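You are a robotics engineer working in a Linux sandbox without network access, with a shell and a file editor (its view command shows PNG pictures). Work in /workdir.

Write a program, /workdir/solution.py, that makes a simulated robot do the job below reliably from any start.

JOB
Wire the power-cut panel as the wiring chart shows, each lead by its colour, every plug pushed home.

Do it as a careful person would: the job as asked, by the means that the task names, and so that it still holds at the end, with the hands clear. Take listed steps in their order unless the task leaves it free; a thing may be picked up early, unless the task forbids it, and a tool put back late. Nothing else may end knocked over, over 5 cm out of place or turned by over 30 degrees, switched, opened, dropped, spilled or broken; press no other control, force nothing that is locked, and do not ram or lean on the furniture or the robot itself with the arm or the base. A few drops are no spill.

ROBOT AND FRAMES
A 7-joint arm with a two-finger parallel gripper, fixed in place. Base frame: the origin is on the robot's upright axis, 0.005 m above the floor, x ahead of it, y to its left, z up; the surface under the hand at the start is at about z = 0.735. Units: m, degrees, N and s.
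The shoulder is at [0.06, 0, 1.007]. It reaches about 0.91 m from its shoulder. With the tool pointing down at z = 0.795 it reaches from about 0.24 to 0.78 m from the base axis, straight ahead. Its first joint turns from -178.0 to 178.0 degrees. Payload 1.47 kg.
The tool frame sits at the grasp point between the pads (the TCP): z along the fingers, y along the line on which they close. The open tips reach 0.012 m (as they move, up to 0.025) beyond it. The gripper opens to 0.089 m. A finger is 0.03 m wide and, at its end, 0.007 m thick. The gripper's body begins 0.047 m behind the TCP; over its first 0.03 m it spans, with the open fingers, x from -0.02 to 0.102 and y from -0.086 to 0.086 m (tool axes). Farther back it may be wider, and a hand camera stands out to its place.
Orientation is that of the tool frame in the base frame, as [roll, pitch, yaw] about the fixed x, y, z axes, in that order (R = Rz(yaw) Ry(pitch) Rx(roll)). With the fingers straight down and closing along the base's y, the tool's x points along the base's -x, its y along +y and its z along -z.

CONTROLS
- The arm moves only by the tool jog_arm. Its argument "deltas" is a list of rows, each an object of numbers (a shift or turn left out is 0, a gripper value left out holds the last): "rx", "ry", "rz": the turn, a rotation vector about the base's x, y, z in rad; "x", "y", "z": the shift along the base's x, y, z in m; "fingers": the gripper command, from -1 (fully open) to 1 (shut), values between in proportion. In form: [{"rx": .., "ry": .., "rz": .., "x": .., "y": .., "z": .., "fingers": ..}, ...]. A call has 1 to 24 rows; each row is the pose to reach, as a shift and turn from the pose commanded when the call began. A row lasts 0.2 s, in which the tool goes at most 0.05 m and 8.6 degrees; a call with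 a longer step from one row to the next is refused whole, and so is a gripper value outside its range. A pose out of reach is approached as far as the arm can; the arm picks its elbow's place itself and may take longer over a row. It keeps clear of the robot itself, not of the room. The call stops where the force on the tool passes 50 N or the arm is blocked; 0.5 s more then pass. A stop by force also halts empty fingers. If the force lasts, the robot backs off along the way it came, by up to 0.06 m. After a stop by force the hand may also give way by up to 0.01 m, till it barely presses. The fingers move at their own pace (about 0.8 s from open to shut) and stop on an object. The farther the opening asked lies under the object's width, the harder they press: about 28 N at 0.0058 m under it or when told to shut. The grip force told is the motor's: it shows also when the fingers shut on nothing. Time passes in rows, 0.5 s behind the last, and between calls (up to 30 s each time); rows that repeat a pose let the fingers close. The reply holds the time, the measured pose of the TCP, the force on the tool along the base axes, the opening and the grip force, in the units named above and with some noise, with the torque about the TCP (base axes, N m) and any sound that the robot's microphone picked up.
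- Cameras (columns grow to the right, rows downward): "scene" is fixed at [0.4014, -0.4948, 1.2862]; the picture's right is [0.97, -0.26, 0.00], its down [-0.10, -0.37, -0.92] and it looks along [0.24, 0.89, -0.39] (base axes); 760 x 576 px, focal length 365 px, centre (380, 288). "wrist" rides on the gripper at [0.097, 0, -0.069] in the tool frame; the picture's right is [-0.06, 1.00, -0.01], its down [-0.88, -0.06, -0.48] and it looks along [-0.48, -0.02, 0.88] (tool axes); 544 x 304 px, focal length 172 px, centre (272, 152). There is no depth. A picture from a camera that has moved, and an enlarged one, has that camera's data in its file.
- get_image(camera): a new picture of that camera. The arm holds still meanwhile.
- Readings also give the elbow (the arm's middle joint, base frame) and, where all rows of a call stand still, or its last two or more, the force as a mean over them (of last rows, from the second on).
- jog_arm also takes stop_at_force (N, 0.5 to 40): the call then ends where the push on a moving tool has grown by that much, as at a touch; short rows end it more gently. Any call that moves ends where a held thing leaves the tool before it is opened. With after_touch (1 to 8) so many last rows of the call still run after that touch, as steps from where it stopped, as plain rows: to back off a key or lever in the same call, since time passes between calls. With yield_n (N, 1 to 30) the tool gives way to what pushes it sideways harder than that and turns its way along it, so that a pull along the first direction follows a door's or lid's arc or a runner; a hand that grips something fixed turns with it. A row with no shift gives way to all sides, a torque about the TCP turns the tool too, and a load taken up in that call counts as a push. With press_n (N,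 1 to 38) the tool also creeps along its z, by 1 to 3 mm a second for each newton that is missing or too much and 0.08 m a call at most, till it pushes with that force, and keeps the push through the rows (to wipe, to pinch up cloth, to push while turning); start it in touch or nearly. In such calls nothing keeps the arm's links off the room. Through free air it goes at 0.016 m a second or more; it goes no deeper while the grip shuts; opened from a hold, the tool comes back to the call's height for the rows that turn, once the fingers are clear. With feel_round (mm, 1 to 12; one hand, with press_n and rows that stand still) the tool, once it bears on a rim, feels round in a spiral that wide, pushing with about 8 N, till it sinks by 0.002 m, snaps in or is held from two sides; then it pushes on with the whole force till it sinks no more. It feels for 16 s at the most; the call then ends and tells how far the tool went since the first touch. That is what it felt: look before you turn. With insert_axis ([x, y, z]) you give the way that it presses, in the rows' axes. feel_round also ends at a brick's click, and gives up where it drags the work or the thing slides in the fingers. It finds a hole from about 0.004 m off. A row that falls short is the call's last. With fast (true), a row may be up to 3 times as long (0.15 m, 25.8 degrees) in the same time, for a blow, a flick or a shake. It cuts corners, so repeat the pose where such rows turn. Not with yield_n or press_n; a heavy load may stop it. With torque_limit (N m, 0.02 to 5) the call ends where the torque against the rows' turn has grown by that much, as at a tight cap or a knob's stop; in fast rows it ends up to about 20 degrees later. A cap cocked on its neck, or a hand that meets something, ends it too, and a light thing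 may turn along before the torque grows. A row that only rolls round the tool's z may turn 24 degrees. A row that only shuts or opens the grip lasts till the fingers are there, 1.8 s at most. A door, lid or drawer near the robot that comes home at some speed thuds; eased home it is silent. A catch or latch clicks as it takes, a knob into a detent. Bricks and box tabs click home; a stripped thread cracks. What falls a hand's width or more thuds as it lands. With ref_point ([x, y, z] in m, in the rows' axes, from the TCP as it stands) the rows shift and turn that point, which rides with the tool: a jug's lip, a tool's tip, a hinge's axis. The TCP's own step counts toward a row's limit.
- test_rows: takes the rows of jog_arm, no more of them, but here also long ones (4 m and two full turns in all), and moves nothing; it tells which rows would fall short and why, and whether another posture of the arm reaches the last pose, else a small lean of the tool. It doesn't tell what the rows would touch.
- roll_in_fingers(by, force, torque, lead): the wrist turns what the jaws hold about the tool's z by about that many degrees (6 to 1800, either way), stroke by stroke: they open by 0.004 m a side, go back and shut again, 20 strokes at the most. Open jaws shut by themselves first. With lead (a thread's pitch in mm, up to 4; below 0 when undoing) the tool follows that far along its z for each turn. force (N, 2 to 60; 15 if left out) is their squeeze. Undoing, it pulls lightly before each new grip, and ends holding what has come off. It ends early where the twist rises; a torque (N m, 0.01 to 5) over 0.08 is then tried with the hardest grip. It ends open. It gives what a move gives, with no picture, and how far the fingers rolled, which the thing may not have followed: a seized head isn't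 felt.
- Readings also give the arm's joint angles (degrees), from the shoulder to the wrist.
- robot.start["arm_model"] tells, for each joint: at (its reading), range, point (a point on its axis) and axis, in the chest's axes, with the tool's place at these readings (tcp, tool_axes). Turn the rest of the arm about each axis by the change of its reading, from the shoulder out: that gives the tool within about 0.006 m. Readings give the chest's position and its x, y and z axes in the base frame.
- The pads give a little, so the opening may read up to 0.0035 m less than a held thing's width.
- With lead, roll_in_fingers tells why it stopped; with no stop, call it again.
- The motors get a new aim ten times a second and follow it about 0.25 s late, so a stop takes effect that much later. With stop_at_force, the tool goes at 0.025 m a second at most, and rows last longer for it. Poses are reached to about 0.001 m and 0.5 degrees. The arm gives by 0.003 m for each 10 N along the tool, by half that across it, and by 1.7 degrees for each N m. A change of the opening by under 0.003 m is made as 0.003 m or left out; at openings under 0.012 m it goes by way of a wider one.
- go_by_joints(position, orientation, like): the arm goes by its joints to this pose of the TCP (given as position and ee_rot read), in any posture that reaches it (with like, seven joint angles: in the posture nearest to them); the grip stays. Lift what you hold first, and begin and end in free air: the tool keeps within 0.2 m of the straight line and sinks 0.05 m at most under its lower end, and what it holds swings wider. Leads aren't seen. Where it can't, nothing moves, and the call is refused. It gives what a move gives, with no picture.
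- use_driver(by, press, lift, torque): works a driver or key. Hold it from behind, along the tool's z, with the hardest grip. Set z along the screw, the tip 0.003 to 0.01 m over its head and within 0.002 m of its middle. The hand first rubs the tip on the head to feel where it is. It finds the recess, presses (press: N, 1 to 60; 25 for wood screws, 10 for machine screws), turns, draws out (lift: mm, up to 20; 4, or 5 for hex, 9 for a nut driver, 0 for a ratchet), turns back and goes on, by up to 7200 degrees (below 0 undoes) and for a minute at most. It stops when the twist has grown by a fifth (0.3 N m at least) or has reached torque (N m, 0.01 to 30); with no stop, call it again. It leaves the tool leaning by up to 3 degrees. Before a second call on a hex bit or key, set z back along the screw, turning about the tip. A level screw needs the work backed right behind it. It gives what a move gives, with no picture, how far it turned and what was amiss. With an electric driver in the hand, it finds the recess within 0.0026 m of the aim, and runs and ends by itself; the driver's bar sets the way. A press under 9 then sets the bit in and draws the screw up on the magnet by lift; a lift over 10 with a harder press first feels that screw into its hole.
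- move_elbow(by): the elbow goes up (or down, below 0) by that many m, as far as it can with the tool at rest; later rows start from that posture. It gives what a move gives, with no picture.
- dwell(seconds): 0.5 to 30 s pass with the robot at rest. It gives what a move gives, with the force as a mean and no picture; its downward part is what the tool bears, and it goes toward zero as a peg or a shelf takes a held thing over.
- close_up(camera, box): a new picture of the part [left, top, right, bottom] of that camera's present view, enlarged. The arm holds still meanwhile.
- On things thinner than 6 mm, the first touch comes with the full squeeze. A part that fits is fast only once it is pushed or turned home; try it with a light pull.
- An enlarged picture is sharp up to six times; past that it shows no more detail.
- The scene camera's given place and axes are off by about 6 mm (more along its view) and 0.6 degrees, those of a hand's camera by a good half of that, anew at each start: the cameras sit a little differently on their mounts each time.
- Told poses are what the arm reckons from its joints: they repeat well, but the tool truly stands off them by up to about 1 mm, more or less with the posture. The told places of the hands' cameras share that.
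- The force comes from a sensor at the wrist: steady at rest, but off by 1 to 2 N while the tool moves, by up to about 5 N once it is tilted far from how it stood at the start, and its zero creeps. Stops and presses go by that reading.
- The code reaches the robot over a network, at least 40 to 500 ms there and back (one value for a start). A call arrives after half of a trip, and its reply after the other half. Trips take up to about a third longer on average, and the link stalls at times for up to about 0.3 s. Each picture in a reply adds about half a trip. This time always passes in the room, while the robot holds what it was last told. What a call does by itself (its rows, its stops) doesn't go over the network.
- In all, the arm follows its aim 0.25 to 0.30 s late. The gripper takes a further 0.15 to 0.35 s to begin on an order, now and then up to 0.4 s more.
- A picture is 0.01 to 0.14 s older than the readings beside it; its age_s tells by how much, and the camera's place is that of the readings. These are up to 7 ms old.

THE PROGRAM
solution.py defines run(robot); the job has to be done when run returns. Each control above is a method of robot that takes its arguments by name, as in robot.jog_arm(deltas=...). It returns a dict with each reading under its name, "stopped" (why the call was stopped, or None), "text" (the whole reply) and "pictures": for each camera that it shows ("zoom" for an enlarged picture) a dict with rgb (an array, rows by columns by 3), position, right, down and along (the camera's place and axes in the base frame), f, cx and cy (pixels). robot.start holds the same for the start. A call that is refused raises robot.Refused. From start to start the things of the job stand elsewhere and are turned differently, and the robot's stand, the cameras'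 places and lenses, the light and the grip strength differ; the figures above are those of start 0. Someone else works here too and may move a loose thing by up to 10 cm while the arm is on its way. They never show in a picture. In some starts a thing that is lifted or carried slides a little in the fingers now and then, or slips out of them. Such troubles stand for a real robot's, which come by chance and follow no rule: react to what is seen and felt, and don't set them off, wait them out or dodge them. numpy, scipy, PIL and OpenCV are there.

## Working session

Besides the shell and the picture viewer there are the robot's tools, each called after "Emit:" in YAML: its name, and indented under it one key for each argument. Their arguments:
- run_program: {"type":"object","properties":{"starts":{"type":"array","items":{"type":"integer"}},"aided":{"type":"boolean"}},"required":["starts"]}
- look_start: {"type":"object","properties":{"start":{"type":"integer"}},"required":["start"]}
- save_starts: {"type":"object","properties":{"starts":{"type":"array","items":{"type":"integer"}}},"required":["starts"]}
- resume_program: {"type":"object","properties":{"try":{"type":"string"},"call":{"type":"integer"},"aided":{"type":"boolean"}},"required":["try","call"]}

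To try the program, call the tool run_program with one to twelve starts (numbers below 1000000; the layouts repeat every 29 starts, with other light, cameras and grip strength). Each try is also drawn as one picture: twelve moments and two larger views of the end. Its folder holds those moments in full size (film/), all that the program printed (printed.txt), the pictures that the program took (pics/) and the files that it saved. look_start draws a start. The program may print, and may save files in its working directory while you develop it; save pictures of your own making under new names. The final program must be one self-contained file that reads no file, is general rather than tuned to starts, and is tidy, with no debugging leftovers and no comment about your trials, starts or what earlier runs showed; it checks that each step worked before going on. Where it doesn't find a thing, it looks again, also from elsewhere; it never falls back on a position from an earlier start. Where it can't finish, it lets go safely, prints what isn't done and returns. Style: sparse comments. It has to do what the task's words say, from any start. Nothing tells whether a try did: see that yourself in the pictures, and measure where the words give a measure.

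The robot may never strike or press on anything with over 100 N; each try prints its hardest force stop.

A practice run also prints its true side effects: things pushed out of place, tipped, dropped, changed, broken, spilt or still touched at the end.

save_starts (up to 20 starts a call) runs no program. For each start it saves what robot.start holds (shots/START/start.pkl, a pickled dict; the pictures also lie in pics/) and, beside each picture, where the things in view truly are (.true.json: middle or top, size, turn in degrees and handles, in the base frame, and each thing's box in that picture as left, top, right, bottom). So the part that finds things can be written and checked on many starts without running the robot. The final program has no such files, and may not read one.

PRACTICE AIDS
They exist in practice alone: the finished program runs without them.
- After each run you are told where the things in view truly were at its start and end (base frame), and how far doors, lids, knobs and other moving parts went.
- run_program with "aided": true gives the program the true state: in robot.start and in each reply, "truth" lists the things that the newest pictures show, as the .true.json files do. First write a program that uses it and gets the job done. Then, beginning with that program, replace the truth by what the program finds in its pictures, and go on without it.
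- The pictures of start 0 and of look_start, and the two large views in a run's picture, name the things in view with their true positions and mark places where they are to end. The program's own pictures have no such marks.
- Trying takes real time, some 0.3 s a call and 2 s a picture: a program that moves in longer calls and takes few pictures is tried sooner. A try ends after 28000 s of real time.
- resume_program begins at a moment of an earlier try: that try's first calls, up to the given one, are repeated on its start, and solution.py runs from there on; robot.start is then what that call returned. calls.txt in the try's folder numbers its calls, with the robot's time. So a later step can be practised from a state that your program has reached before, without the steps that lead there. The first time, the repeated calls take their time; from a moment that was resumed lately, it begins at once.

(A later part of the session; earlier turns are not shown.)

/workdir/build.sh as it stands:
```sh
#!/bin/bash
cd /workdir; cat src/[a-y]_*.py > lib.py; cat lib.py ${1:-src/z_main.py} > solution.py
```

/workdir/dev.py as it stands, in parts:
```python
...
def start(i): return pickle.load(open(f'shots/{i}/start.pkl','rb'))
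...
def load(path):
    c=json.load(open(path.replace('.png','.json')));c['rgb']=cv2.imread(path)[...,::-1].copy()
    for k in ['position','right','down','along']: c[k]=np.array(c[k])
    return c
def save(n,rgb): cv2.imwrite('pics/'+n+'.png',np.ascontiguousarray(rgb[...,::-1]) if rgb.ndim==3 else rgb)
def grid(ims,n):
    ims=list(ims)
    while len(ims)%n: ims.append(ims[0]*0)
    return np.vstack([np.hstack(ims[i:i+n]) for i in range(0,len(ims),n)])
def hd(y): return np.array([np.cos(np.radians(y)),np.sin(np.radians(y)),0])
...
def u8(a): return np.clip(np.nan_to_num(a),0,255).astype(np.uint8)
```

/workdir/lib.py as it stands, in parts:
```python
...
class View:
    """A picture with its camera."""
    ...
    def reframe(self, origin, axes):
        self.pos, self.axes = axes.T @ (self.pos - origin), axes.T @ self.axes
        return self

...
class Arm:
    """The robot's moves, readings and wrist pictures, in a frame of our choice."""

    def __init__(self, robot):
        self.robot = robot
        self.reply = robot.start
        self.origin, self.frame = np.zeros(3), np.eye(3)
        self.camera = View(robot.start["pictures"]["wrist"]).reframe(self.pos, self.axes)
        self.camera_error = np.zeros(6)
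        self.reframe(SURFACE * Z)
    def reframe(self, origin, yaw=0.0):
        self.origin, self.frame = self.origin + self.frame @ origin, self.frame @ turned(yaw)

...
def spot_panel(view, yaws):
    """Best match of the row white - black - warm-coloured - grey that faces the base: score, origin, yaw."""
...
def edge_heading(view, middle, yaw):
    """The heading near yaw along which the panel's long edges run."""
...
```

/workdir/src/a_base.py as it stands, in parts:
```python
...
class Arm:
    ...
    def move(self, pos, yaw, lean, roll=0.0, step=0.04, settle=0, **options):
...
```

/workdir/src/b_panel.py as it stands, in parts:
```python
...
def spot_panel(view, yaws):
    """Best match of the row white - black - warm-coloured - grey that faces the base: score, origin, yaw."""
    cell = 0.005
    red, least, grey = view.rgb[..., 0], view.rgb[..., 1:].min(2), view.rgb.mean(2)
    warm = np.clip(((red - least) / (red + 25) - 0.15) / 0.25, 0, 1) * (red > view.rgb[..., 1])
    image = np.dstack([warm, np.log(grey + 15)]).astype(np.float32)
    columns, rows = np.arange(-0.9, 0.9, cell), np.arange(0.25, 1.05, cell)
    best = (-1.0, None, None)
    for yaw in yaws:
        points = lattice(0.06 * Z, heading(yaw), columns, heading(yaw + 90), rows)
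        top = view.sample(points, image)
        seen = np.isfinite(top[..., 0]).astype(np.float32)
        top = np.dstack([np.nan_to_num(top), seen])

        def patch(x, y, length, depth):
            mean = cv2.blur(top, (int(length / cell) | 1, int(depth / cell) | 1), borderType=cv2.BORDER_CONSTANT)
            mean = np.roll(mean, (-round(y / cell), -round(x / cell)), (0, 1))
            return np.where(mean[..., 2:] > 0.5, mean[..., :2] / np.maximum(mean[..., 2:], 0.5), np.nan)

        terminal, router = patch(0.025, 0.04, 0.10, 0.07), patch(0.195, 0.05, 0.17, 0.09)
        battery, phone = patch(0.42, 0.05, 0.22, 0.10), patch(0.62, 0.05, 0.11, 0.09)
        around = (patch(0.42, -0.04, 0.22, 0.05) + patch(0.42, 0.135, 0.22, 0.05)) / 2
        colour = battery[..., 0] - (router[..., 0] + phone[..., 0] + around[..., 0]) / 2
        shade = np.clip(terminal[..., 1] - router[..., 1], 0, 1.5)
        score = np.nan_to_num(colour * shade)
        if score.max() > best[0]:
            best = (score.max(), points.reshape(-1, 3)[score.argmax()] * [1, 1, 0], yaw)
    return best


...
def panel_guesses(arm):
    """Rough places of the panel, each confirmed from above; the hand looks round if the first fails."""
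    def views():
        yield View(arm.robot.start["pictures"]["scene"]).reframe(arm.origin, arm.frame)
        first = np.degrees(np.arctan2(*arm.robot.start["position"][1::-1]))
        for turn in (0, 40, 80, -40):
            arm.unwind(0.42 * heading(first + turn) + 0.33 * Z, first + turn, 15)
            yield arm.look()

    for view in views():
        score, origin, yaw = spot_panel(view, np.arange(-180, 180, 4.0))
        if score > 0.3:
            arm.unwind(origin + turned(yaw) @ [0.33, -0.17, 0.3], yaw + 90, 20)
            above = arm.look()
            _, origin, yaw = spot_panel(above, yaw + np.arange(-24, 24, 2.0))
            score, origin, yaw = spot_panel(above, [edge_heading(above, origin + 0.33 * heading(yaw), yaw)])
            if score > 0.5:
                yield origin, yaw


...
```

Emit:
run_program:
  starts: [0,1,2,3,4,5,6,7,8,9,10,11]
  aided: true

```text
start 0: the program crashed; ended at 10 s after 7 calls; force stops 0; side effects: none; picture: runs/008_start0/film.png
truly, at the start (base frame, m): red lead middle [0.22, 0.38, 0.737]; red plug middle [0.02, 0.503, 0.741], turned 79.0 degrees; red plug middle [0.413, 0.236, 0.741], turned -96.0 degrees; black lead middle [0.228, 0.505, 0.738]; black plug middle [0.121, 0.615, 0.741], turned 24.0 degrees; black plug middle [0.376, 0.454, 0.741], turned -101.0 degrees; yellow lead middle [0.149, 0.528, 0.738]; yellow plug middle [0.011, 0.586, 0.741], turned 75.0 degrees; yellow plug middle [0.272, 0.442, 0.741], turned -113.0 degrees; blue lead middle [0.44, 0.307, 0.738]; blue plug middle [0.156, 0.449, 0.742], turned 63.0 degrees; blue plug middle [0.682, 0.119, 0.741], turned -157.0 degrees; white lead middle [0.527, 0.295, 0.739]; white plug middle [0.416, 0.345, 0.74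], turned 39.0 degrees; white plug middle [0.655, 0.258, 0.742], turned -107.0 degrees; green lead middle [0.617, 0.277, 0.739]
truly, at the end (base frame, m): red lead middle [0.22, 0.38, 0.737]; red plug middle [0.02, 0.503, 0.741], turned 79.0 degrees; red plug middle [0.413, 0.236, 0.741], turned -96.0 degrees; black lead middle [0.228, 0.505, 0.738]; black plug middle [0.121, 0.615, 0.741], turned 24.0 degrees; black plug middle [0.376, 0.454, 0.741], turned -101.0 degrees; yellow lead middle [0.149, 0.528, 0.738]; yellow plug middle [0.011, 0.586, 0.741], turned 75.0 degrees; yellow plug middle [0.272, 0.442, 0.741], turned -113.0 degrees; blue lead middle [0.44, 0.307, 0.738]; blue plug middle [0.156, 0.449, 0.742], turned 63.0 degrees; blue plug middle [0.682, 0.119, 0.741], turned -157.0 degrees; white lead middle [0.527, 0.295, 0.739]; white plug middle [0.416, 0.345, 0.74], turned 39.0 degrees; white plug middle [0.655, 0.258, 0.742], turned -107.0 degrees; green lead middle [0.617, 0.277, 0.739]
Traceback (most recent call last):
  File "solution.py", line 323, in run
    origin, yaw = next(panel_guesses(arm))
                  ~~~~^^^^^^^^^^^^^^^^^^^^
  File "solution.py", line 247, in panel_guesses
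    for view in views():
                ~~~~~^^
  File "solution.py", line 244, in views
    arm.unwind(0.42 * heading(first + turn) + 0.33 * Z, first + turn, 15)
    ~~~~~~~~~~^^^^^^^^^^^^^^^^^^^^^^^^^^^^^^^^^^^^^^^^^^^^^^^^^^^^^^^^^^^
  File "solution.py", line 177, in unwind
    self.reply = self.robot.go_by_joints(
                 ~~~~~~~~~~~~~~~~~~~~~~~^
Refused: it found no way there; nothing moved

start 1: the program crashed; ended at 28 s after 16 calls; force stops 0; side effects: none; picture: runs/008_start1/film.png
truly, at the start (base frame, m): red lead middle [0.485, 0.016, 0.749]; red plug middle [0.349, 0.245, 0.752], turned 34.0 degrees; red plug middle [0.618, -0.213, 0.752], turned -143.0 degrees; black lead middle [0.427, 0.183, 0.749]; black plug middle [0.322, 0.304, 0.752], turned 49.0 degrees; black plug middle [0.526, 0.055, 0.752], turned -140.0 degrees; yellow lead middle [0.43, 0.233, 0.749]; yellow plug middle [0.393, 0.376, 0.752], turned 19.0 degrees; yellow plug middle [0.527, 0.134, 0.752], turned -110.0 degrees; blue lead middle [0.537, -0.073, 0.749]; blue plug middle [0.36, 0.19, 0.752], turned 36.0 degrees; blue plug middle [0.72, -0.333, 0.752], turned -145.0 degrees; white lead middle [0.671, -0.177, 0.749]; white plug middle [0.589, -0.077, 0.751], turned 70.0 degrees; white plug middle [0.729, -0.301, 0.752], turned -157.0 degrees; green lead middle [0.719, -0.173, 0.75]
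truly, at the end (base frame, m): red lead middle [0.485, 0.016, 0.749]; red plug middle [0.349, 0.245, 0.752], turned 34.0 degrees; red plug middle [0.618, -0.213, 0.752], turned -143.0 degrees; black lead middle [0.427, 0.183, 0.749]; black plug middle [0.322, 0.304, 0.752], turned 49.0 degrees; black plug middle [0.526, 0.055, 0.752], turned -140.0 degrees; yellow lead middle [0.43, 0.233, 0.749]; yellow plug middle [0.393, 0.376, 0.752], turned 19.0 degrees; yellow plug middle [0.527, 0.134, 0.752], turned -110.0 degrees; blue lead middle [0.537, -0.073, 0.749]; blue plug middle [0.36, 0.19, 0.752], turned 36.0 degrees; blue plug middle [0.72, -0.333, 0.752], turned -145.0 degrees; white lead middle [0.671, -0.177, 0.749]; white plug middle [0.589, -0.077, 0.751], turned 70.0 degrees; white plug middle [0.729, -0.301, 0.752], turned -157.0 degrees; green lead middle [0.719, -0.173, 0.75]
Traceback (most recent call last):
  File "solution.py", line 323, in run
    origin, yaw = next(panel_guesses(arm))
                  ~~~~^^^^^^^^^^^^^^^^^^^^
StopIteration

start 2: the program ran to its end; ended at 56 s after 46 calls; force stops 0; side effects: none; picture: runs/008_start2/film.png
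truly, at the start (base frame, m): red lead middle [0.419, 0.216, 0.738]; red plug middle [0.207, 0.36, 0.742], turned 77.0 degrees; red plug middle [0.599, 0.022, 0.742], turned -137.0 degrees; black lead middle [0.402, 0.339, 0.738]; black plug middle [0.285, 0.451, 0.742], turned 46.0 degrees; black plug middle [0.519, 0.227, 0.742], turned -134.0 degrees; yellow lead middle [0.373, 0.393, 0.74]; yellow plug middle [0.288, 0.505, 0.742], turned 76.0 degrees; yellow plug middle [0.428, 0.251, 0.742], turned -154.0 degrees; blue lead middle [0.556, 0.021, 0.738]; blue plug middle [0.338, 0.243, 0.742], turned 35.0 degrees; blue plug middle [0.797, -0.147, 0.742], turned -90.0 degrees; white lead middle [0.612, 0.017, 0.739]; white plug middle [0.522, 0.118, 0.741], turned 49.0 degrees; white plug middle [0.691, -0.094, 0.742], turned -137.0 degrees; green lead middle [0.679, 0.015, 0.74]
truly, at the end (base frame, m): red lead middle [0.419, 0.216, 0.738]; red plug middle [0.207, 0.36, 0.742], turned 77.0 degrees; red plug middle [0.599, 0.022, 0.742], turned -137.0 degrees; black lead middle [0.402, 0.339, 0.738]; black plug middle [0.285, 0.451, 0.742], turned 46.0 degrees; black plug middle [0.519, 0.227, 0.742], turned -134.0 degrees; yellow lead middle [0.373, 0.393, 0.74]; yellow plug middle [0.288, 0.505, 0.742], turned 76.0 degrees; yellow plug middle [0.428, 0.251, 0.742], turned -154.0 degrees; blue lead middle [0.556, 0.021, 0.738]; blue plug middle [0.338, 0.243, 0.742], turned 35.0 degrees; blue plug middle [0.797, -0.147, 0.742], turned -90.0 degrees; white lead middle [0.612, 0.017, 0.739]; white plug middle [0.522, 0.118, 0.741], turned 49.0 degrees; white plug middle [0.691, -0.094, 0.742], turned -137.0 degrees; green lead middle [0.679, 0.015, 0.74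]
[0.282 0.52  0.   ] -48.75 [-1.  -2.5 -1.9  3.4  3.5  0.4] 971 [0.2181, -0.062, 1.2519]

start 3: the program ran to its end; ended at 48 s after 42 calls; force stops 0; side effects: none; picture: runs/008_start3/film.png
truly, at the start (base frame, m): red lead middle [0.533, 0.129, 0.751]; red plug middle [0.385, 0.351, 0.755], turned 32.0 degrees; red plug middle [0.676, -0.092, 0.755], turned -129.0 degrees; black lead middle [0.487, 0.274, 0.751]; black plug middle [0.396, 0.405, 0.755], turned 22.0 degrees; black plug middle [0.578, 0.152, 0.755], turned -176.0 degrees; yellow lead middle [0.416, 0.318, 0.751]; yellow plug middle [0.328, 0.443, 0.755], turned 35.0 degrees; yellow plug middle [0.504, 0.192, 0.755], turned -144.0 degrees; blue lead middle [0.503, 0.097, 0.751]; blue plug middle [0.317, 0.334, 0.755], turned 50.0 degrees; blue plug middle [0.686, -0.147, 0.755], turned -128.0 degrees; white lead middle [0.786, -0.067, 0.753]; white plug middle [0.725, 0.054, 0.754], turned 29.0 degrees; white plug middle [0.859, -0.181, 0.755], turned -137.0 degrees; green lead middle [0.785, -0.057, 0.753]
truly, at the end (base frame, m): red lead middle [0.533, 0.129, 0.751]; red plug middle [0.385, 0.351, 0.755], turned 32.0 degrees; red plug middle [0.676, -0.092, 0.755], turned -129.0 degrees; black lead middle [0.487, 0.274, 0.751]; black plug middle [0.396, 0.405, 0.755], turned 22.0 degrees; black plug middle [0.578, 0.152, 0.755], turned -176.0 degrees; yellow lead middle [0.416, 0.318, 0.751]; yellow plug middle [0.328, 0.443, 0.755], turned 35.0 degrees; yellow plug middle [0.504, 0.192, 0.755], turned -144.0 degrees; blue lead middle [0.503, 0.097, 0.751]; blue plug middle [0.317, 0.334, 0.755], turned 50.0 degrees; blue plug middle [0.686, -0.147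, 0.755], turned -128.0 degrees; white lead middle [0.786, -0.067, 0.753]; white plug middle [0.725, 0.054, 0.754], turned 29.0 degrees; white plug middle [0.859, -0.181, 0.755], turned -137.0 degrees; green lead middle [0.785, -0.057, 0.753]
[0.429 0.506 0.   ] -53.75 [-0.7 -2.7 -0.2 -0.3  0.1 -7.4] 857 [0.2909, -0.126, 1.146]

start 4: the program crashed; ended at 30 s after 16 calls; force stops 0; side effects: none; picture: runs/008_start4/film.png
truly, at the start (base frame, m): red lead middle [0.279, 0.352, 0.739]; red plug middle [0.059, 0.503, 0.743], turned 56.0 degrees; red plug middle [0.5, 0.202, 0.743], turned -124.0 degrees; black lead middle [0.289, 0.399, 0.739]; black plug middle [0.15, 0.47, 0.743], turned 73.0 degrees; black plug middle [0.399, 0.284, 0.743], turned -143.0 degrees; yellow lead middle [0.197, 0.48, 0.74]; yellow plug middle [0.082, 0.576, 0.743], turned 33.0 degrees; yellow plug middle [0.338, 0.424, 0.743], turned -111.0 degrees; blue lead middle [0.367, 0.234, 0.739]; blue plug middle [0.105, 0.39, 0.743], turned 61.0 degrees; blue plug middle [0.621, 0.109, 0.743], turned -74.0 degrees; white lead middle [0.596, 0.193, 0.741]; white plug middle [0.517, 0.298, 0.742], turned 32.0 degrees; white plug middle [0.707, 0.122, 0.743], turned -117.0 degrees; green lead middle [0.58, 0.214, 0.741]
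truly, at the end (base frame, m): red lead middle [0.279, 0.352, 0.739]; red plug middle [0.059, 0.503, 0.743], turned 56.0 degrees; red plug middle [0.5, 0.202, 0.743], turned -124.0 degrees; black lead middle [0.289, 0.399, 0.739]; black plug middle [0.15, 0.47, 0.743], turned 73.0 degrees; black plug middle [0.399, 0.284, 0.743], turned -143.0 degrees; yellow lead middle [0.197, 0.48, 0.74]; yellow plug middle [0.082, 0.576, 0.743], turned 33.0 degrees; yellow plug middle [0.338, 0.424, 0.743], turned -111.0 degrees; blue lead middle [0.367, 0.234, 0.739]; blue plug middle [0.105, 0.39, 0.743], turned 61.0 degrees; blue plug middle [0.621, 0.109, 0.743], turned -74.0 degrees; white lead middle [0.596, 0.193, 0.741]; white plug middle [0.517, 0.298, 0.742], turned 32.0 degrees; white plug middle [0.707, 0.122, 0.743], turned -117.0 degrees; green lead middle [0.58, 0.214, 0.741]
Traceback (most recent call last):
  File "solution.py", line 323, in run
    origin, yaw = next(panel_guesses(arm))
                  ~~~~^^^^^^^^^^^^^^^^^^^^
StopIteration

start 5: the program crashed; ended at 25 s after 16 calls; force stops 0; side effects: none; picture: runs/008_start5/film.png
truly, at the start (base frame, m): red lead middle [0.422, 0.235, 0.748]; red plug middle [0.257, 0.445, 0.75], turned 37.0 degrees; red plug middle [0.598, 0.034, 0.753], turned -136.0 degrees; black lead middle [0.43, 0.36, 0.747]; black plug middle [0.357, 0.488, 0.75], turned 41.0 degrees; black plug middle [0.486, 0.215, 0.75], turned -167.0 degrees; yellow lead middle [0.326, 0.427, 0.747]; yellow plug middle [0.238, 0.541, 0.751], turned 25.0 degrees; yellow plug middle [0.395, 0.295, 0.751], turned -157.0 degrees; blue lead middle [0.507, 0.105, 0.747]; blue plug middle [0.287, 0.335,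 0.751], turned 44.0 degrees; blue plug middle [0.727, -0.125, 0.751], turned -136.0 degrees; white lead middle [0.601, 0.043, 0.747]; white plug middle [0.532, 0.157, 0.749], turned 25.0 degrees; white plug middle [0.706, -0.037, 0.75], turned -114.0 degrees; green lead middle [0.694, 0.038, 0.748]
truly, at the end (base frame, m): red lead middle [0.422, 0.235, 0.748]; red plug middle [0.257, 0.445, 0.75], turned 37.0 degrees; red plug middle [0.598, 0.034, 0.753], turned -136.0 degrees; black lead middle [0.43, 0.36, 0.747]; black plug middle [0.357, 0.488, 0.75], turned 41.0 degrees; black plug middle [0.486, 0.215, 0.75], turned -167.0 degrees; yellow lead middle [0.326, 0.427, 0.747]; yellow plug middle [0.238, 0.541, 0.751], turned 25.0 degrees; yellow plug middle [0.395, 0.295, 0.751], turned -157.0 degrees; blue lead middle [0.507, 0.105, 0.747]; blue plug middle [0.287, 0.335, 0.751], turned 44.0 degrees; blue plug middle [0.727, -0.125, 0.751], turned -136.0 degrees; white lead middle [0.601, 0.043, 0.747]; white plug middle [0.532, 0.157, 0.749], turned 25.0 degrees; white plug middle [0.706, -0.037, 0.75], turned -114.0 degrees; green lead middle [0.694, 0.038, 0.748]
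Traceback (most recent call last):
  File "solution.py", line 323, in run
    origin, yaw = next(panel_guesses(arm))
                  ~~~~^^^^^^^^^^^^^^^^^^^^
StopIteration

start 6: the program ran to its end; ended at 71 s after 42 calls; force stops 0; side effects: none; picture: runs/008_start6/film.png
truly, at the start (base frame, m): red lead middle [0.436, 0.17, 0.751]; red plug middle [0.294, 0.395, 0.754], turned 32.0 degrees; red plug middle [0.579, -0.055, 0.754], turned -148.0 degrees; black lead middle [0.409, 0.346, 0.751]; black plug middle [0.356, 0.496, 0.754], turned 20.0 degrees; black plug middle [0.473, 0.201, 0.754], turned -162.0 degrees; yellow lead middle [0.343, 0.388, 0.751]; yellow plug middle [0.269, 0.509, 0.755], turned 57.0 degrees; yellow plug middle [0.407, 0.251, 0.755], turned -149.0 degrees; blue lead middle [0.477, 0.024, 0.751]; blue plug middle [0.289, 0.28, 0.755], turned 35.0 degrees; blue plug middle [0.678, -0.209, 0.755], turned -107.0 degrees; white lead middle [0.581, -0.016, 0.751]; white plug middle [0.5, 0.091, 0.753], turned 38.0 degrees; white plug middle [0.629, -0.137, 0.754], turned -180.0 degrees; green lead middle [0.637, -0.019, 0.752]
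truly, at the end (base frame, m): red lead middle [0.436, 0.17, 0.751]; red plug middle [0.294, 0.395, 0.754], turned 32.0 degrees; black lead middle [0.409, 0.346, 0.751]; black plug middle [0.356, 0.496, 0.754], turned 20.0 degrees; black plug middle [0.473, 0.201, 0.754], turned -162.0 degrees; yellow lead middle [0.343, 0.388, 0.751]; yellow plug middle [0.269, 0.509, 0.755], turned 57.0 degrees; yellow plug middle [0.407, 0.251, 0.755], turned -149.0 degrees; blue lead middle [0.477, 0.024, 0.751]; blue plug middle [0.289, 0.28, 0.755], turned 35.0 degrees; white lead middle [0.581, -0.016, 0.751]; white plug middle [0.5, 0.091, 0.753], turned 38.0 degrees; green lead middle [0.637, -0.019, 0.752]; green plug middle [0.498, 0.122, 0.754], turned 58.0 degrees
[0.346 0.54  0.   ] -59.0 [ -2.1   0.2  -4.5  -1.1   1.  -10. ] 974 [0.1758, -0.1649, 1.2258]

start 7: the program ran to its end; ended at 49 s after 42 calls; force stops 0; side effects: none; picture: runs/008_start7/film.png
truly, at the start (base frame, m): red lead middle [0.378, 0.387, 0.736]; red plug middle [0.161, 0.518, 0.739], turned 63.0 degrees; red plug middle [0.573, 0.243, 0.739], turned -96.0 degrees; black lead middle [0.242, 0.513, 0.736]; black plug middle [0.141, 0.626, 0.739], turned 22.0 degrees; black plug middle [0.39, 0.471, 0.739], turned -92.0 degrees; yellow lead middle [0.167, 0.443, 0.736]; yellow plug middle [0.041, 0.531, 0.74], turned 55.0 degrees; yellow plug middle [0.294, 0.357, 0.74], turned -124.0 degrees; blue lead middle [0.391, 0.312, 0.736]; blue plug middle [0.104, 0.442, 0.74], turned 79.0 degrees; blue plug middle [0.666, 0.152, 0.74], turned -120.0 degrees; white lead middle [0.642, 0.208, 0.736]; white plug middle [0.559, 0.307, 0.738], turned 28.0 degrees;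 white plug middle [0.76, 0.159, 0.739], turned -110.0 degrees; green lead middle [0.629, 0.304, 0.737]
truly, at the end (base frame, m): red lead middle [0.378, 0.387, 0.736]; red plug middle [0.161, 0.518, 0.739], turned 63.0 degrees; red plug middle [0.573, 0.243, 0.739], turned -96.0 degrees; black lead middle [0.242, 0.513, 0.736]; black plug middle [0.141, 0.626, 0.739], turned 22.0 degrees; black plug middle [0.39, 0.471, 0.739], turned -92.0 degrees; yellow lead middle [0.167, 0.443, 0.736]; yellow plug middle [0.041, 0.531, 0.74], turned 55.0 degrees; yellow plug middle [0.294, 0.357, 0.74], turned -124.0 degrees; blue lead middle [0.391, 0.312, 0.736]; blue plug middle [0.104, 0.442, 0.74], turned 79.0 degrees; blue plug middle [0.666, 0.152, 0.74], turned -120.0 degrees; white lead middle [0.642, 0.208, 0.736]; white plug middle [0.559, 0.307, 0.738], turned 28.0 degrees; white plug middle [0.76, 0.159, 0.739], turned -110.0 degrees; green lead middle [0.629, 0.304, 0.737]
[0.133 0.679 0.   ] -32.25 [-0.3  1.   3.9 -6.1 -2.5  4.6] 1168 [0.2829, -0.0309, 1.202]

start 8: the program crashed; ended at 24 s after 14 calls; force stops 0; side effects: none; picture: runs/008_start8/film.png
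truly, at the start (base frame, m): red lead middle [0.322, 0.397, 0.734]; red plug middle [0.105, 0.499, 0.737], turned 101.0 degrees; red plug middle [0.524, 0.233, 0.737], turned -124.0 degrees; black lead middle [0.327, 0.509, 0.734]; black plug middle [0.212, 0.601, 0.737], turned 49.0 degrees; black plug middle [0.458, 0.429, 0.737], turned -131.0 degrees; yellow lead middle [0.213, 0.546, 0.734]; yellow plug middle [0.108, 0.659, 0.738], turned 39.0 degrees; yellow plug middle [0.326, 0.443, 0.738], turned -133.0 degrees; blue lead middle [0.486, 0.315, 0.734]; blue plug middle [0.213, 0.471, 0.738], turned 53.0 degrees; blue plug middle [0.779, 0.202, 0.738], turned -131.0 degrees; white lead middle [0.662, 0.25, 0.736]; white plug middle [0.561, 0.325, 0.736], turned 70.0 degrees; white plug middle [0.72, 0.131, 0.737], turned -162.0 degrees; green lead middle [0.634, 0.32, 0.735]
truly, at the end (base frame, m): red lead middle [0.322, 0.397, 0.734]; red plug middle [0.105, 0.499, 0.737], turned 101.0 degrees; red plug middle [0.524, 0.233, 0.737], turned -124.0 degrees; black lead middle [0.327, 0.509, 0.734]; black plug middle [0.212, 0.601, 0.737], turned 49.0 degrees; black plug middle [0.458, 0.429, 0.737], turned -131.0 degrees; yellow lead middle [0.213, 0.546, 0.734]; yellow plug middle [0.108, 0.659, 0.738], turned 39.0 degrees; yellow plug middle [0.326, 0.443, 0.738], turned -133.0 degrees; blue lead middle [0.486, 0.315, 0.734]; blue plug middle [0.213, 0.471, 0.738], turned 53.0 degrees; blue plug middle [0.779, 0.202, 0.738], turned -131.0 degrees; white lead middle [0.662, 0.25, 0.736]; white plug middle [0.561, 0.325, 0.736], turned 70.0 degrees; white plug middle [0.72, 0.131, 0.737], turned -162.0 degrees; green lead middle [0.634, 0.32, 0.735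]
Traceback (most recent call last):
  File "solution.py", line 323, in run
    origin, yaw = next(panel_guesses(arm))
                  ~~~~^^^^^^^^^^^^^^^^^^^^
StopIteration

start 9: the program crashed; ended at 9 s after 7 calls; force stops 0; side effects: none; picture: runs/008_start9/film.png
truly, at the start (base frame, m): red lead middle [0.332, 0.446, 0.754]; red plug middle [0.146, 0.583, 0.754], turned 64.0 degrees; red plug middle [0.469, 0.239, 0.754], turned -125.0 degrees; black lead middle [0.308, 0.469, 0.751]; black plug middle [0.203, 0.59, 0.754], turned 38.0 degrees; black plug middle [0.423, 0.357, 0.754], turned -128.0 degrees; yellow lead middle [0.279, 0.552, 0.751]; yellow plug middle [0.167, 0.651, 0.754], turned 60.0 degrees; yellow plug middle [0.406, 0.476, 0.754], turned -108.0 degrees; blue lead middle [0.383, 0.354, 0.75]; blue plug middle [0.13, 0.512, 0.754], turned 93.0 degrees; blue plug middle [0.634, 0.175, 0.754], turned -133.0 degrees; white lead middle [0.613, 0.254, 0.752]; white plug middle [0.498, 0.321, 0.753], turned 54.0 degrees; white plug middle [0.743, 0.231, 0.754], turned -88.0 degrees; green lead middle [0.652, 0.262, 0.752]
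truly, at the end (base frame, m): red lead middle [0.332, 0.446, 0.754]; red plug middle [0.146, 0.583, 0.754], turned 64.0 degrees; red plug middle [0.469, 0.239, 0.754], turned -125.0 degrees; black lead middle [0.308, 0.469, 0.751]; black plug middle [0.203, 0.59, 0.754], turned 38.0 degrees; black plug middle [0.423, 0.357, 0.754], turned -128.0 degrees; yellow lead middle [0.279, 0.552, 0.751]; yellow plug middle [0.167, 0.651, 0.754], turned 60.0 degrees; yellow plug middle [0.406, 0.476, 0.754], turned -108.0 degrees; blue lead middle [0.383, 0.354, 0.75]; blue plug middle [0.13, 0.512, 0.754], turned 93.0 degrees; blue plug middle [0.634, 0.175, 0.754], turned -133.0 degrees; white lead middle [0.613, 0.254, 0.752]; white plug middle [0.498, 0.321, 0.753], turned 54.0 degrees; white plug middle [0.743, 0.231, 0.754], turned -88.0 degrees; green lead middle [0.652, 0.262, 0.752]
Traceback (most recent call last):
  File "solution.py", line 323, in run
    origin, yaw = next(panel_guesses(arm))
                  ~~~~^^^^^^^^^^^^^^^^^^^^
  File "solution.py", line 247, in panel_guesses
    for view in views():
                ~~~~~^^
  File "solution.py", line 244, in views
    arm.unwind(0.42 * heading(first + turn) + 0.33 * Z, first + turn, 15)
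    ~~~~~~~~~~^^^^^^^^^^^^^^^^^^^^^^^^^^^^^^^^^^^^^^^^^^^^^^^^^^^^^^^^^^^
  File "solution.py", line 177, in unwind
    self.reply = self.robot.go_by_joints(
                 ~~~~~~~~~~~~~~~~~~~~~~~^
Refused: it found no way there; nothing moved

start 10: the program crashed; ended at 29 s after 16 calls; force stops 0; side effects: none; picture: runs/008_start10/film.png
truly, at the start (base frame, m): red lead middle [0.354, 0.335, 0.742]; red plug middle [0.121, 0.466, 0.745], turned 61.0 degrees; red plug middle [0.586, 0.204, 0.745], turned -119.0 degrees; black lead middle [0.399, 0.421, 0.742]; black plug middle [0.288, 0.536, 0.745], turned 44.0 degrees; black plug middle [0.511, 0.316, 0.745], turned -155.0 degrees; yellow lead middle [0.265, 0.451, 0.742]; yellow plug middle [0.121, 0.496, 0.746], turned 74.0 degrees; yellow plug middle [0.393, 0.37, 0.746], turned -134.0 degrees; blue lead middle [0.478, 0.23, 0.742]; blue plug middle [0.257, 0.431, 0.746], turned 15.0 degrees; blue plug middle [0.755, 0.077, 0.746], turned -119.0 degrees; white lead middle [0.731, 0.121, 0.742]; white plug middle [0.636, 0.203, 0.744], turned 23.0 degrees; white plug middle [0.859, 0.097, 0.745], turned -101.0 degrees; green lead middle [0.728, 0.221, 0.743]
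truly, at the end (base frame, m): red lead middle [0.354, 0.335, 0.742]; red plug middle [0.121, 0.466, 0.745], turned 61.0 degrees; red plug middle [0.586, 0.204, 0.745], turned -119.0 degrees; black lead middle [0.399, 0.421, 0.742]; black plug middle [0.288, 0.536, 0.745], turned 44.0 degrees; black plug middle [0.511, 0.316, 0.745], turned -155.0 degrees; yellow lead middle [0.265, 0.451, 0.742]; yellow plug middle [0.121, 0.496, 0.746], turned 74.0 degrees; yellow plug middle [0.393, 0.37, 0.746], turned -134.0 degrees; blue lead middle [0.478, 0.23, 0.742]; blue plug middle [0.257, 0.431, 0.746], turned 15.0 degrees; blue plug middle [0.755, 0.077, 0.746], turned -119.0 degrees; white lead middle [0.731, 0.121, 0.742]; white plug middle [0.636, 0.203, 0.744], turned 23.0 degrees; white plug middle [0.859, 0.097, 0.745], turned -101.0 degrees; green lead middle [0.728, 0.221, 0.743]
Traceback (most recent call last):
  File "solution.py", line 323, in run
    origin, yaw = next(panel_guesses(arm))
                  ~~~~^^^^^^^^^^^^^^^^^^^^
StopIteration

start 11: the program ran to its end; ended at 62 s after 46 calls; force stops 0; side effects: none; picture: runs/008_start11/film.png
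truly, at the start (base frame, m): red lead middle [0.285, 0.333, 0.75]; red plug middle [0.054, 0.432, 0.753], turned 31.0 degrees; red plug middle [0.509, 0.202, 0.753], turned -121.0 degrees; black lead middle [0.296, 0.431, 0.75]; black plug middle [0.172, 0.532, 0.753], turned 58.0 degrees; black plug middle [0.416, 0.324, 0.753], turned -119.0 degrees; yellow lead middle [0.154, 0.433, 0.75]; yellow plug middle [0.055, 0.538, 0.754], turned 35.0 degrees; yellow plug middle [0.274, 0.417, 0.754], turned -71.0 degrees; blue lead middle [0.486, 0.195, 0.75]; blue plug middle [0.209, 0.352, 0.754], turned 63.0 degrees; blue plug middle [0.763, 0.038, 0.754], turned -120.0 degrees; white lead middle [0.633, 0.127, 0.752]; white plug middle [0.561, 0.234, 0.752], turned 22.0 degrees; white plug middle [0.748, 0.097, 0.754], turned -77.0 degrees; green lead middle [0.662, 0.229, 0.751]
truly, at the end (base frame, m): red lead middle [0.285, 0.333, 0.75]; red plug middle [0.054, 0.432, 0.753], turned 31.0 degrees; red plug middle [0.509, 0.202, 0.753], turned -121.0 degrees; black lead middle [0.296, 0.431, 0.75]; black plug middle [0.172, 0.532, 0.753], turned 58.0 degrees; black plug middle [0.416, 0.324, 0.753], turned -119.0 degrees; yellow lead middle [0.154, 0.433, 0.75]; yellow plug middle [0.055, 0.538, 0.754], turned 35.0 degrees; yellow plug middle [0.274, 0.417, 0.754], turned -71.0 degrees; blue lead middle [0.486, 0.195, 0.75]; blue plug middle [0.209, 0.352, 0.754], turned 63.0 degrees; blue plug middle [0.763, 0.038, 0.754], turned -120.0 degrees; white lead middle [0.633, 0.127, 0.752]; white plug middle [0.561, 0.234, 0.752], turned 22.0 degrees; white plug middle [0.748, 0.097, 0.754], turned -77.0 degrees; green lead middle [0.662, 0.229, 0.751]
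[0.12  0.587 0.   ] -31.0 [ 3.2 -1.8  2.8 -3.   1.1  0.5] 508 [0.2761, -0.1189, 1.174]
```

```bash
cd /workdir && cat > t1.py <<'E'
from dev import *
import lib,glob
ims=[]
for i in range(12):
    f=sorted(glob.glob(f'runs/008_start{i}/pics/*_wrist.png'))[1]
    v=lib.View(load(f)).reframe(Z*0.735,np.eye(3))
    s0,p0,y0=lib.spot_panel(lib.View(start(i)['pictures']['scene']).reframe(Z*0.735,np.eye(3)),np.arange(-180,180,4.))
    s1,p1,y1=lib.spot_panel(v,y0+np.arange(-24,24,2.))
    y2=lib.edge_heading(v,p1+0.33*hd(y1),y1)
    s2,p2,y2=lib.spot_panel(v,[y2])
    print(i,round(s0,2),p0,y0,round(s1,2),p1,y1,round(s2,2),p2,y2)
    ims.append(u8(v.rgb))
save('m1',grid(ims[:6],3))
E
python3 t1.py; cat runs/008_start0/calls.txt runs/008_start6/calls.txt | head -20
```

```text
0 0.65 [0.0963 0.6284 0.    ] -28.0 0.59 [0.0949 0.6665 0.    ] -36.0 0.46 [0.0796 0.6415 0.    ] -32.25
1 0.88 [0.4068 0.4254 0.    ] -60.0 0.19 [0.4529 0.4159 0.    ] -74.0 0.1 [0.3597 0.3976 0.    ] -61.75
2 0.84 [0.3145 0.5453 0.    ] -60.0 0.21 [0.3685 0.5811 0.    ] -70.0 0.17 [0.2754 0.5328 0.    ] -56.25
3 0.89 [0.4217 0.4806 0.    ] -48.0 1.24 [0.4278 0.5086 0.    ] -54.0 1.23 [0.4285 0.5064 0.    ] -53.75
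4 0.89 [0.1218 0.6196 0.    ] -32.0 0.55 [0.1258 0.6403 0.    ] -42.0 0.4 [0.1022 0.5951 0.    ] -35.25
5 0.93 [0.3347 0.5787 0.    ] -52.0 0.6 [0.3478 0.5663 0.    ] -56.0 0.45 [0.3075 0.5482 0.    ] -50.75
6 0.83 [0.3678 0.553  0.    ] -60.0 0.97 [0.3548 0.5455 0.    ] -60.0 0.96 [0.3461 0.5404 0.    ] -59.0
7 0.78 [0.1171 0.6569 0.    ] -28.0 1.06 [0.134  0.6768 0.    ] -32.0 1.07 [0.1327 0.6789 0.    ] -32.25
8 0.68 [0.1277 0.65   0.    ] -40.0 0.01 [-0.1161  0.6784  0.    ] -40.0 0.01 [-0.1209  0.6901  0.    ] -32.75
9 0.82 [0.1685 0.6848 0.    ] -32.0 0.23 [0.186  0.7125 0.    ] -48.0 0.07 [0.1208 0.6508 0.    ] -36.5
10 0.72 [0.194  0.5813 0.    ] -40.0 0.04 [-0.0451  0.6395  0.    ] -34.0 0.03 [-0.0573  0.6254  0.    ] -32.0
11 1.08 [0.1377 0.5979 0.    ] -32.0 0.67 [0.1258 0.607  0.    ] -36.0 0.42 [0.1333 0.5616 0.    ] -31.0
1 3.8 s go_by_joints
2 4.0 s get_image
3 5.8 s go_by_joints
4 6.0 s get_image
5 8.8 s go_by_joints
6 8.9 s get_image
1 5.1 s go_by_joints
2 5.7 s get_image
3 10.3 s jog_arm
4 10.8 s close_up
5 12.9 s jog_arm
6 13.3 s close_up
7 15.6 s jog_arm
8 16.1 s close_up
9 18.2 s jog_arm
10 18.7 s close_up
11 20.8 s jog_arm
12 21.3 s close_up
13 23.5 s jog_arm
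14 24.0 s close_up
```

View /workdir/pics/m1.png

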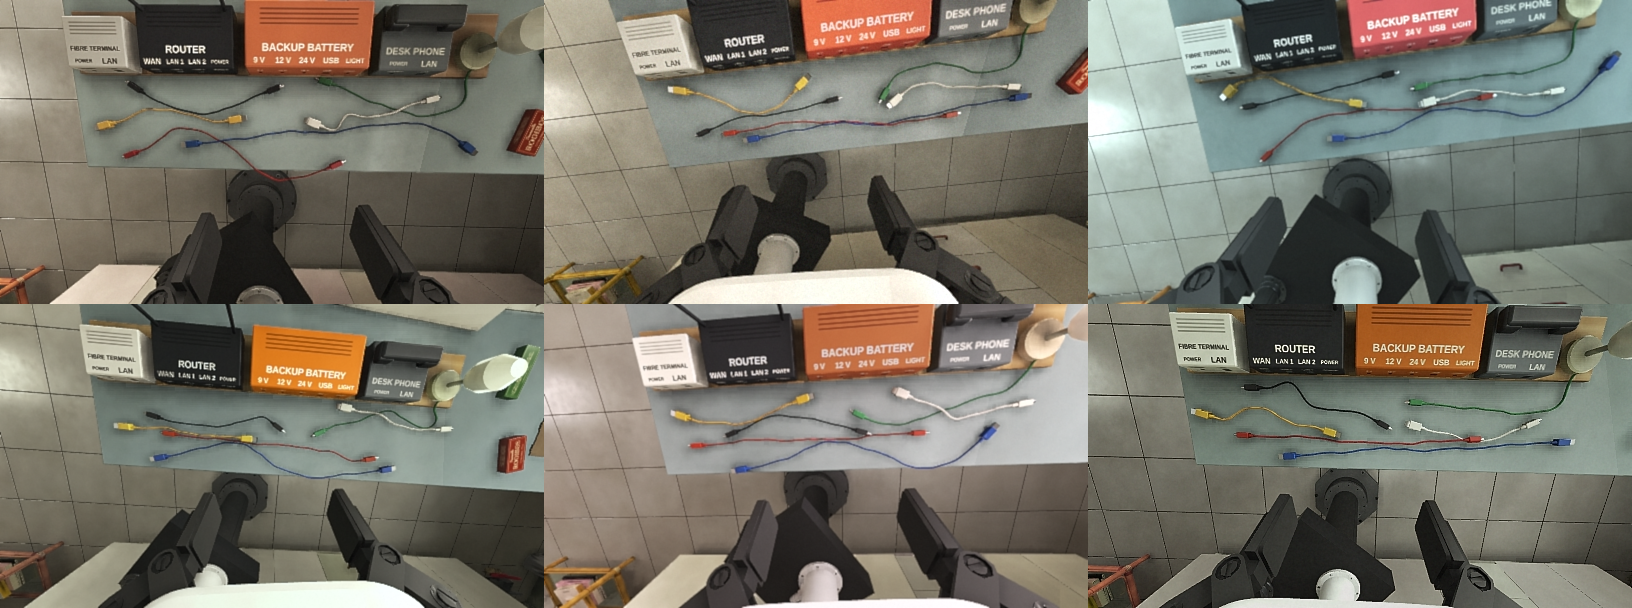

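```bash
cd /workdir && python3 - <<'E'
s=open('src/b_panel.py').read()
s=s.replace("(patch(0.42, -0.04, 0.22, 0.05) + patch(0.42, 0.135, 0.22, 0.05)) / 2","(patch(0.42, -0.04, 0.22, 0.05) + np.nan_to_num(patch(0.42, 0.135, 0.22, 0.05))) / 2")
s=s.replace("[0.33, -0.17, 0.3], yaw + 90, 20)","[0.33, -0.12, 0.3], yaw + 90, 28)")
open('src/b_panel.py','w').write(s)
s=open('src/a_base.py').read()
s=s.replace('''        self.reply = self.robot.go_by_joints(
            position=target.tolist(), orientation=orientation.tolist(),
            like=[float(np.degrees(np.arctan2(toward[1], toward[0]))), 0, 0, 110, 0, 50, 0])
''','''        posture = [float(np.degrees(np.arctan2(toward[1], toward[0]))), 0, 0, 110, 0, 50, 0]
        try:
            self.reply = self.robot.go_by_joints(position=target.tolist(), orientation=orientation.tolist(),
                                                 like=posture)
        except self.robot.Refused:
            self.move(pos, yaw, lean)
''')
open('src/a_base.py','w').write(s)
E
./build.sh src/z_collect.py; python3 t1.py
```

```text
0 0.65 [0.0963 0.6284 0.    ] -28.0 0.97 [0.0965 0.6707 0.    ] -34.0 0.95 [0.0945 0.6557 0.    ] -32.25
1 0.88 [0.4068 0.4254 0.    ] -60.0 0.97 [0.4081 0.4031 0.    ] -60.0 0.95 [0.4028 0.3932 0.    ] -58.0
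2 0.84 [0.3145 0.5453 0.    ] -60.0 0.99 [0.3014 0.54   0.    ] -52.0 0.97 [0.2826 0.5271 0.    ] -48.75
3 0.89 [0.4217 0.4806 0.    ] -48.0 1.24 [0.4278 0.5086 0.    ] -54.0 1.23 [0.4285 0.5064 0.    ] -53.75
4 0.89 [0.1218 0.6196 0.    ] -32.0 1.15 [0.1265 0.625  0.    ] -36.0 1.12 [0.1166 0.6155 0.    ] -35.25
5 0.93 [0.3347 0.5787 0.    ] -52.0 1.16 [0.3377 0.5748 0.    ] -52.0 1.14 [0.3385 0.5736 0.    ] -50.75
6 0.83 [0.3678 0.553  0.    ] -60.0 1.09 [0.3591 0.548  0.    ] -60.0 1.09 [0.3547 0.5456 0.    ] -59.0
7 0.78 [0.1171 0.6569 0.    ] -28.0 1.06 [0.134  0.6768 0.    ] -32.0 1.07 [0.1327 0.6789 0.    ] -32.25
8 0.68 [0.1277 0.65   0.    ] -40.0 0.63 [0.1291 0.7113 0.    ] -42.0 0.23 [0.07   0.6402 0.    ] -33.0
9 0.82 [0.1685 0.6848 0.    ] -32.0 0.93 [0.1848 0.6995 0.    ] -38.0 0.86 [0.1855 0.6962 0.    ] -36.5
10 0.72 [0.194  0.5813 0.    ] -40.0 0.61 [0.2082 0.6216 0.    ] -40.0 0.28 [0.1585 0.5699 0.    ] -32.75
11 1.08 [0.1377 0.5979 0.    ] -32.0 1.22 [0.1295 0.6123 0.    ] -34.0 1.17 [0.1324 0.6087 0.    ] -31.0
```

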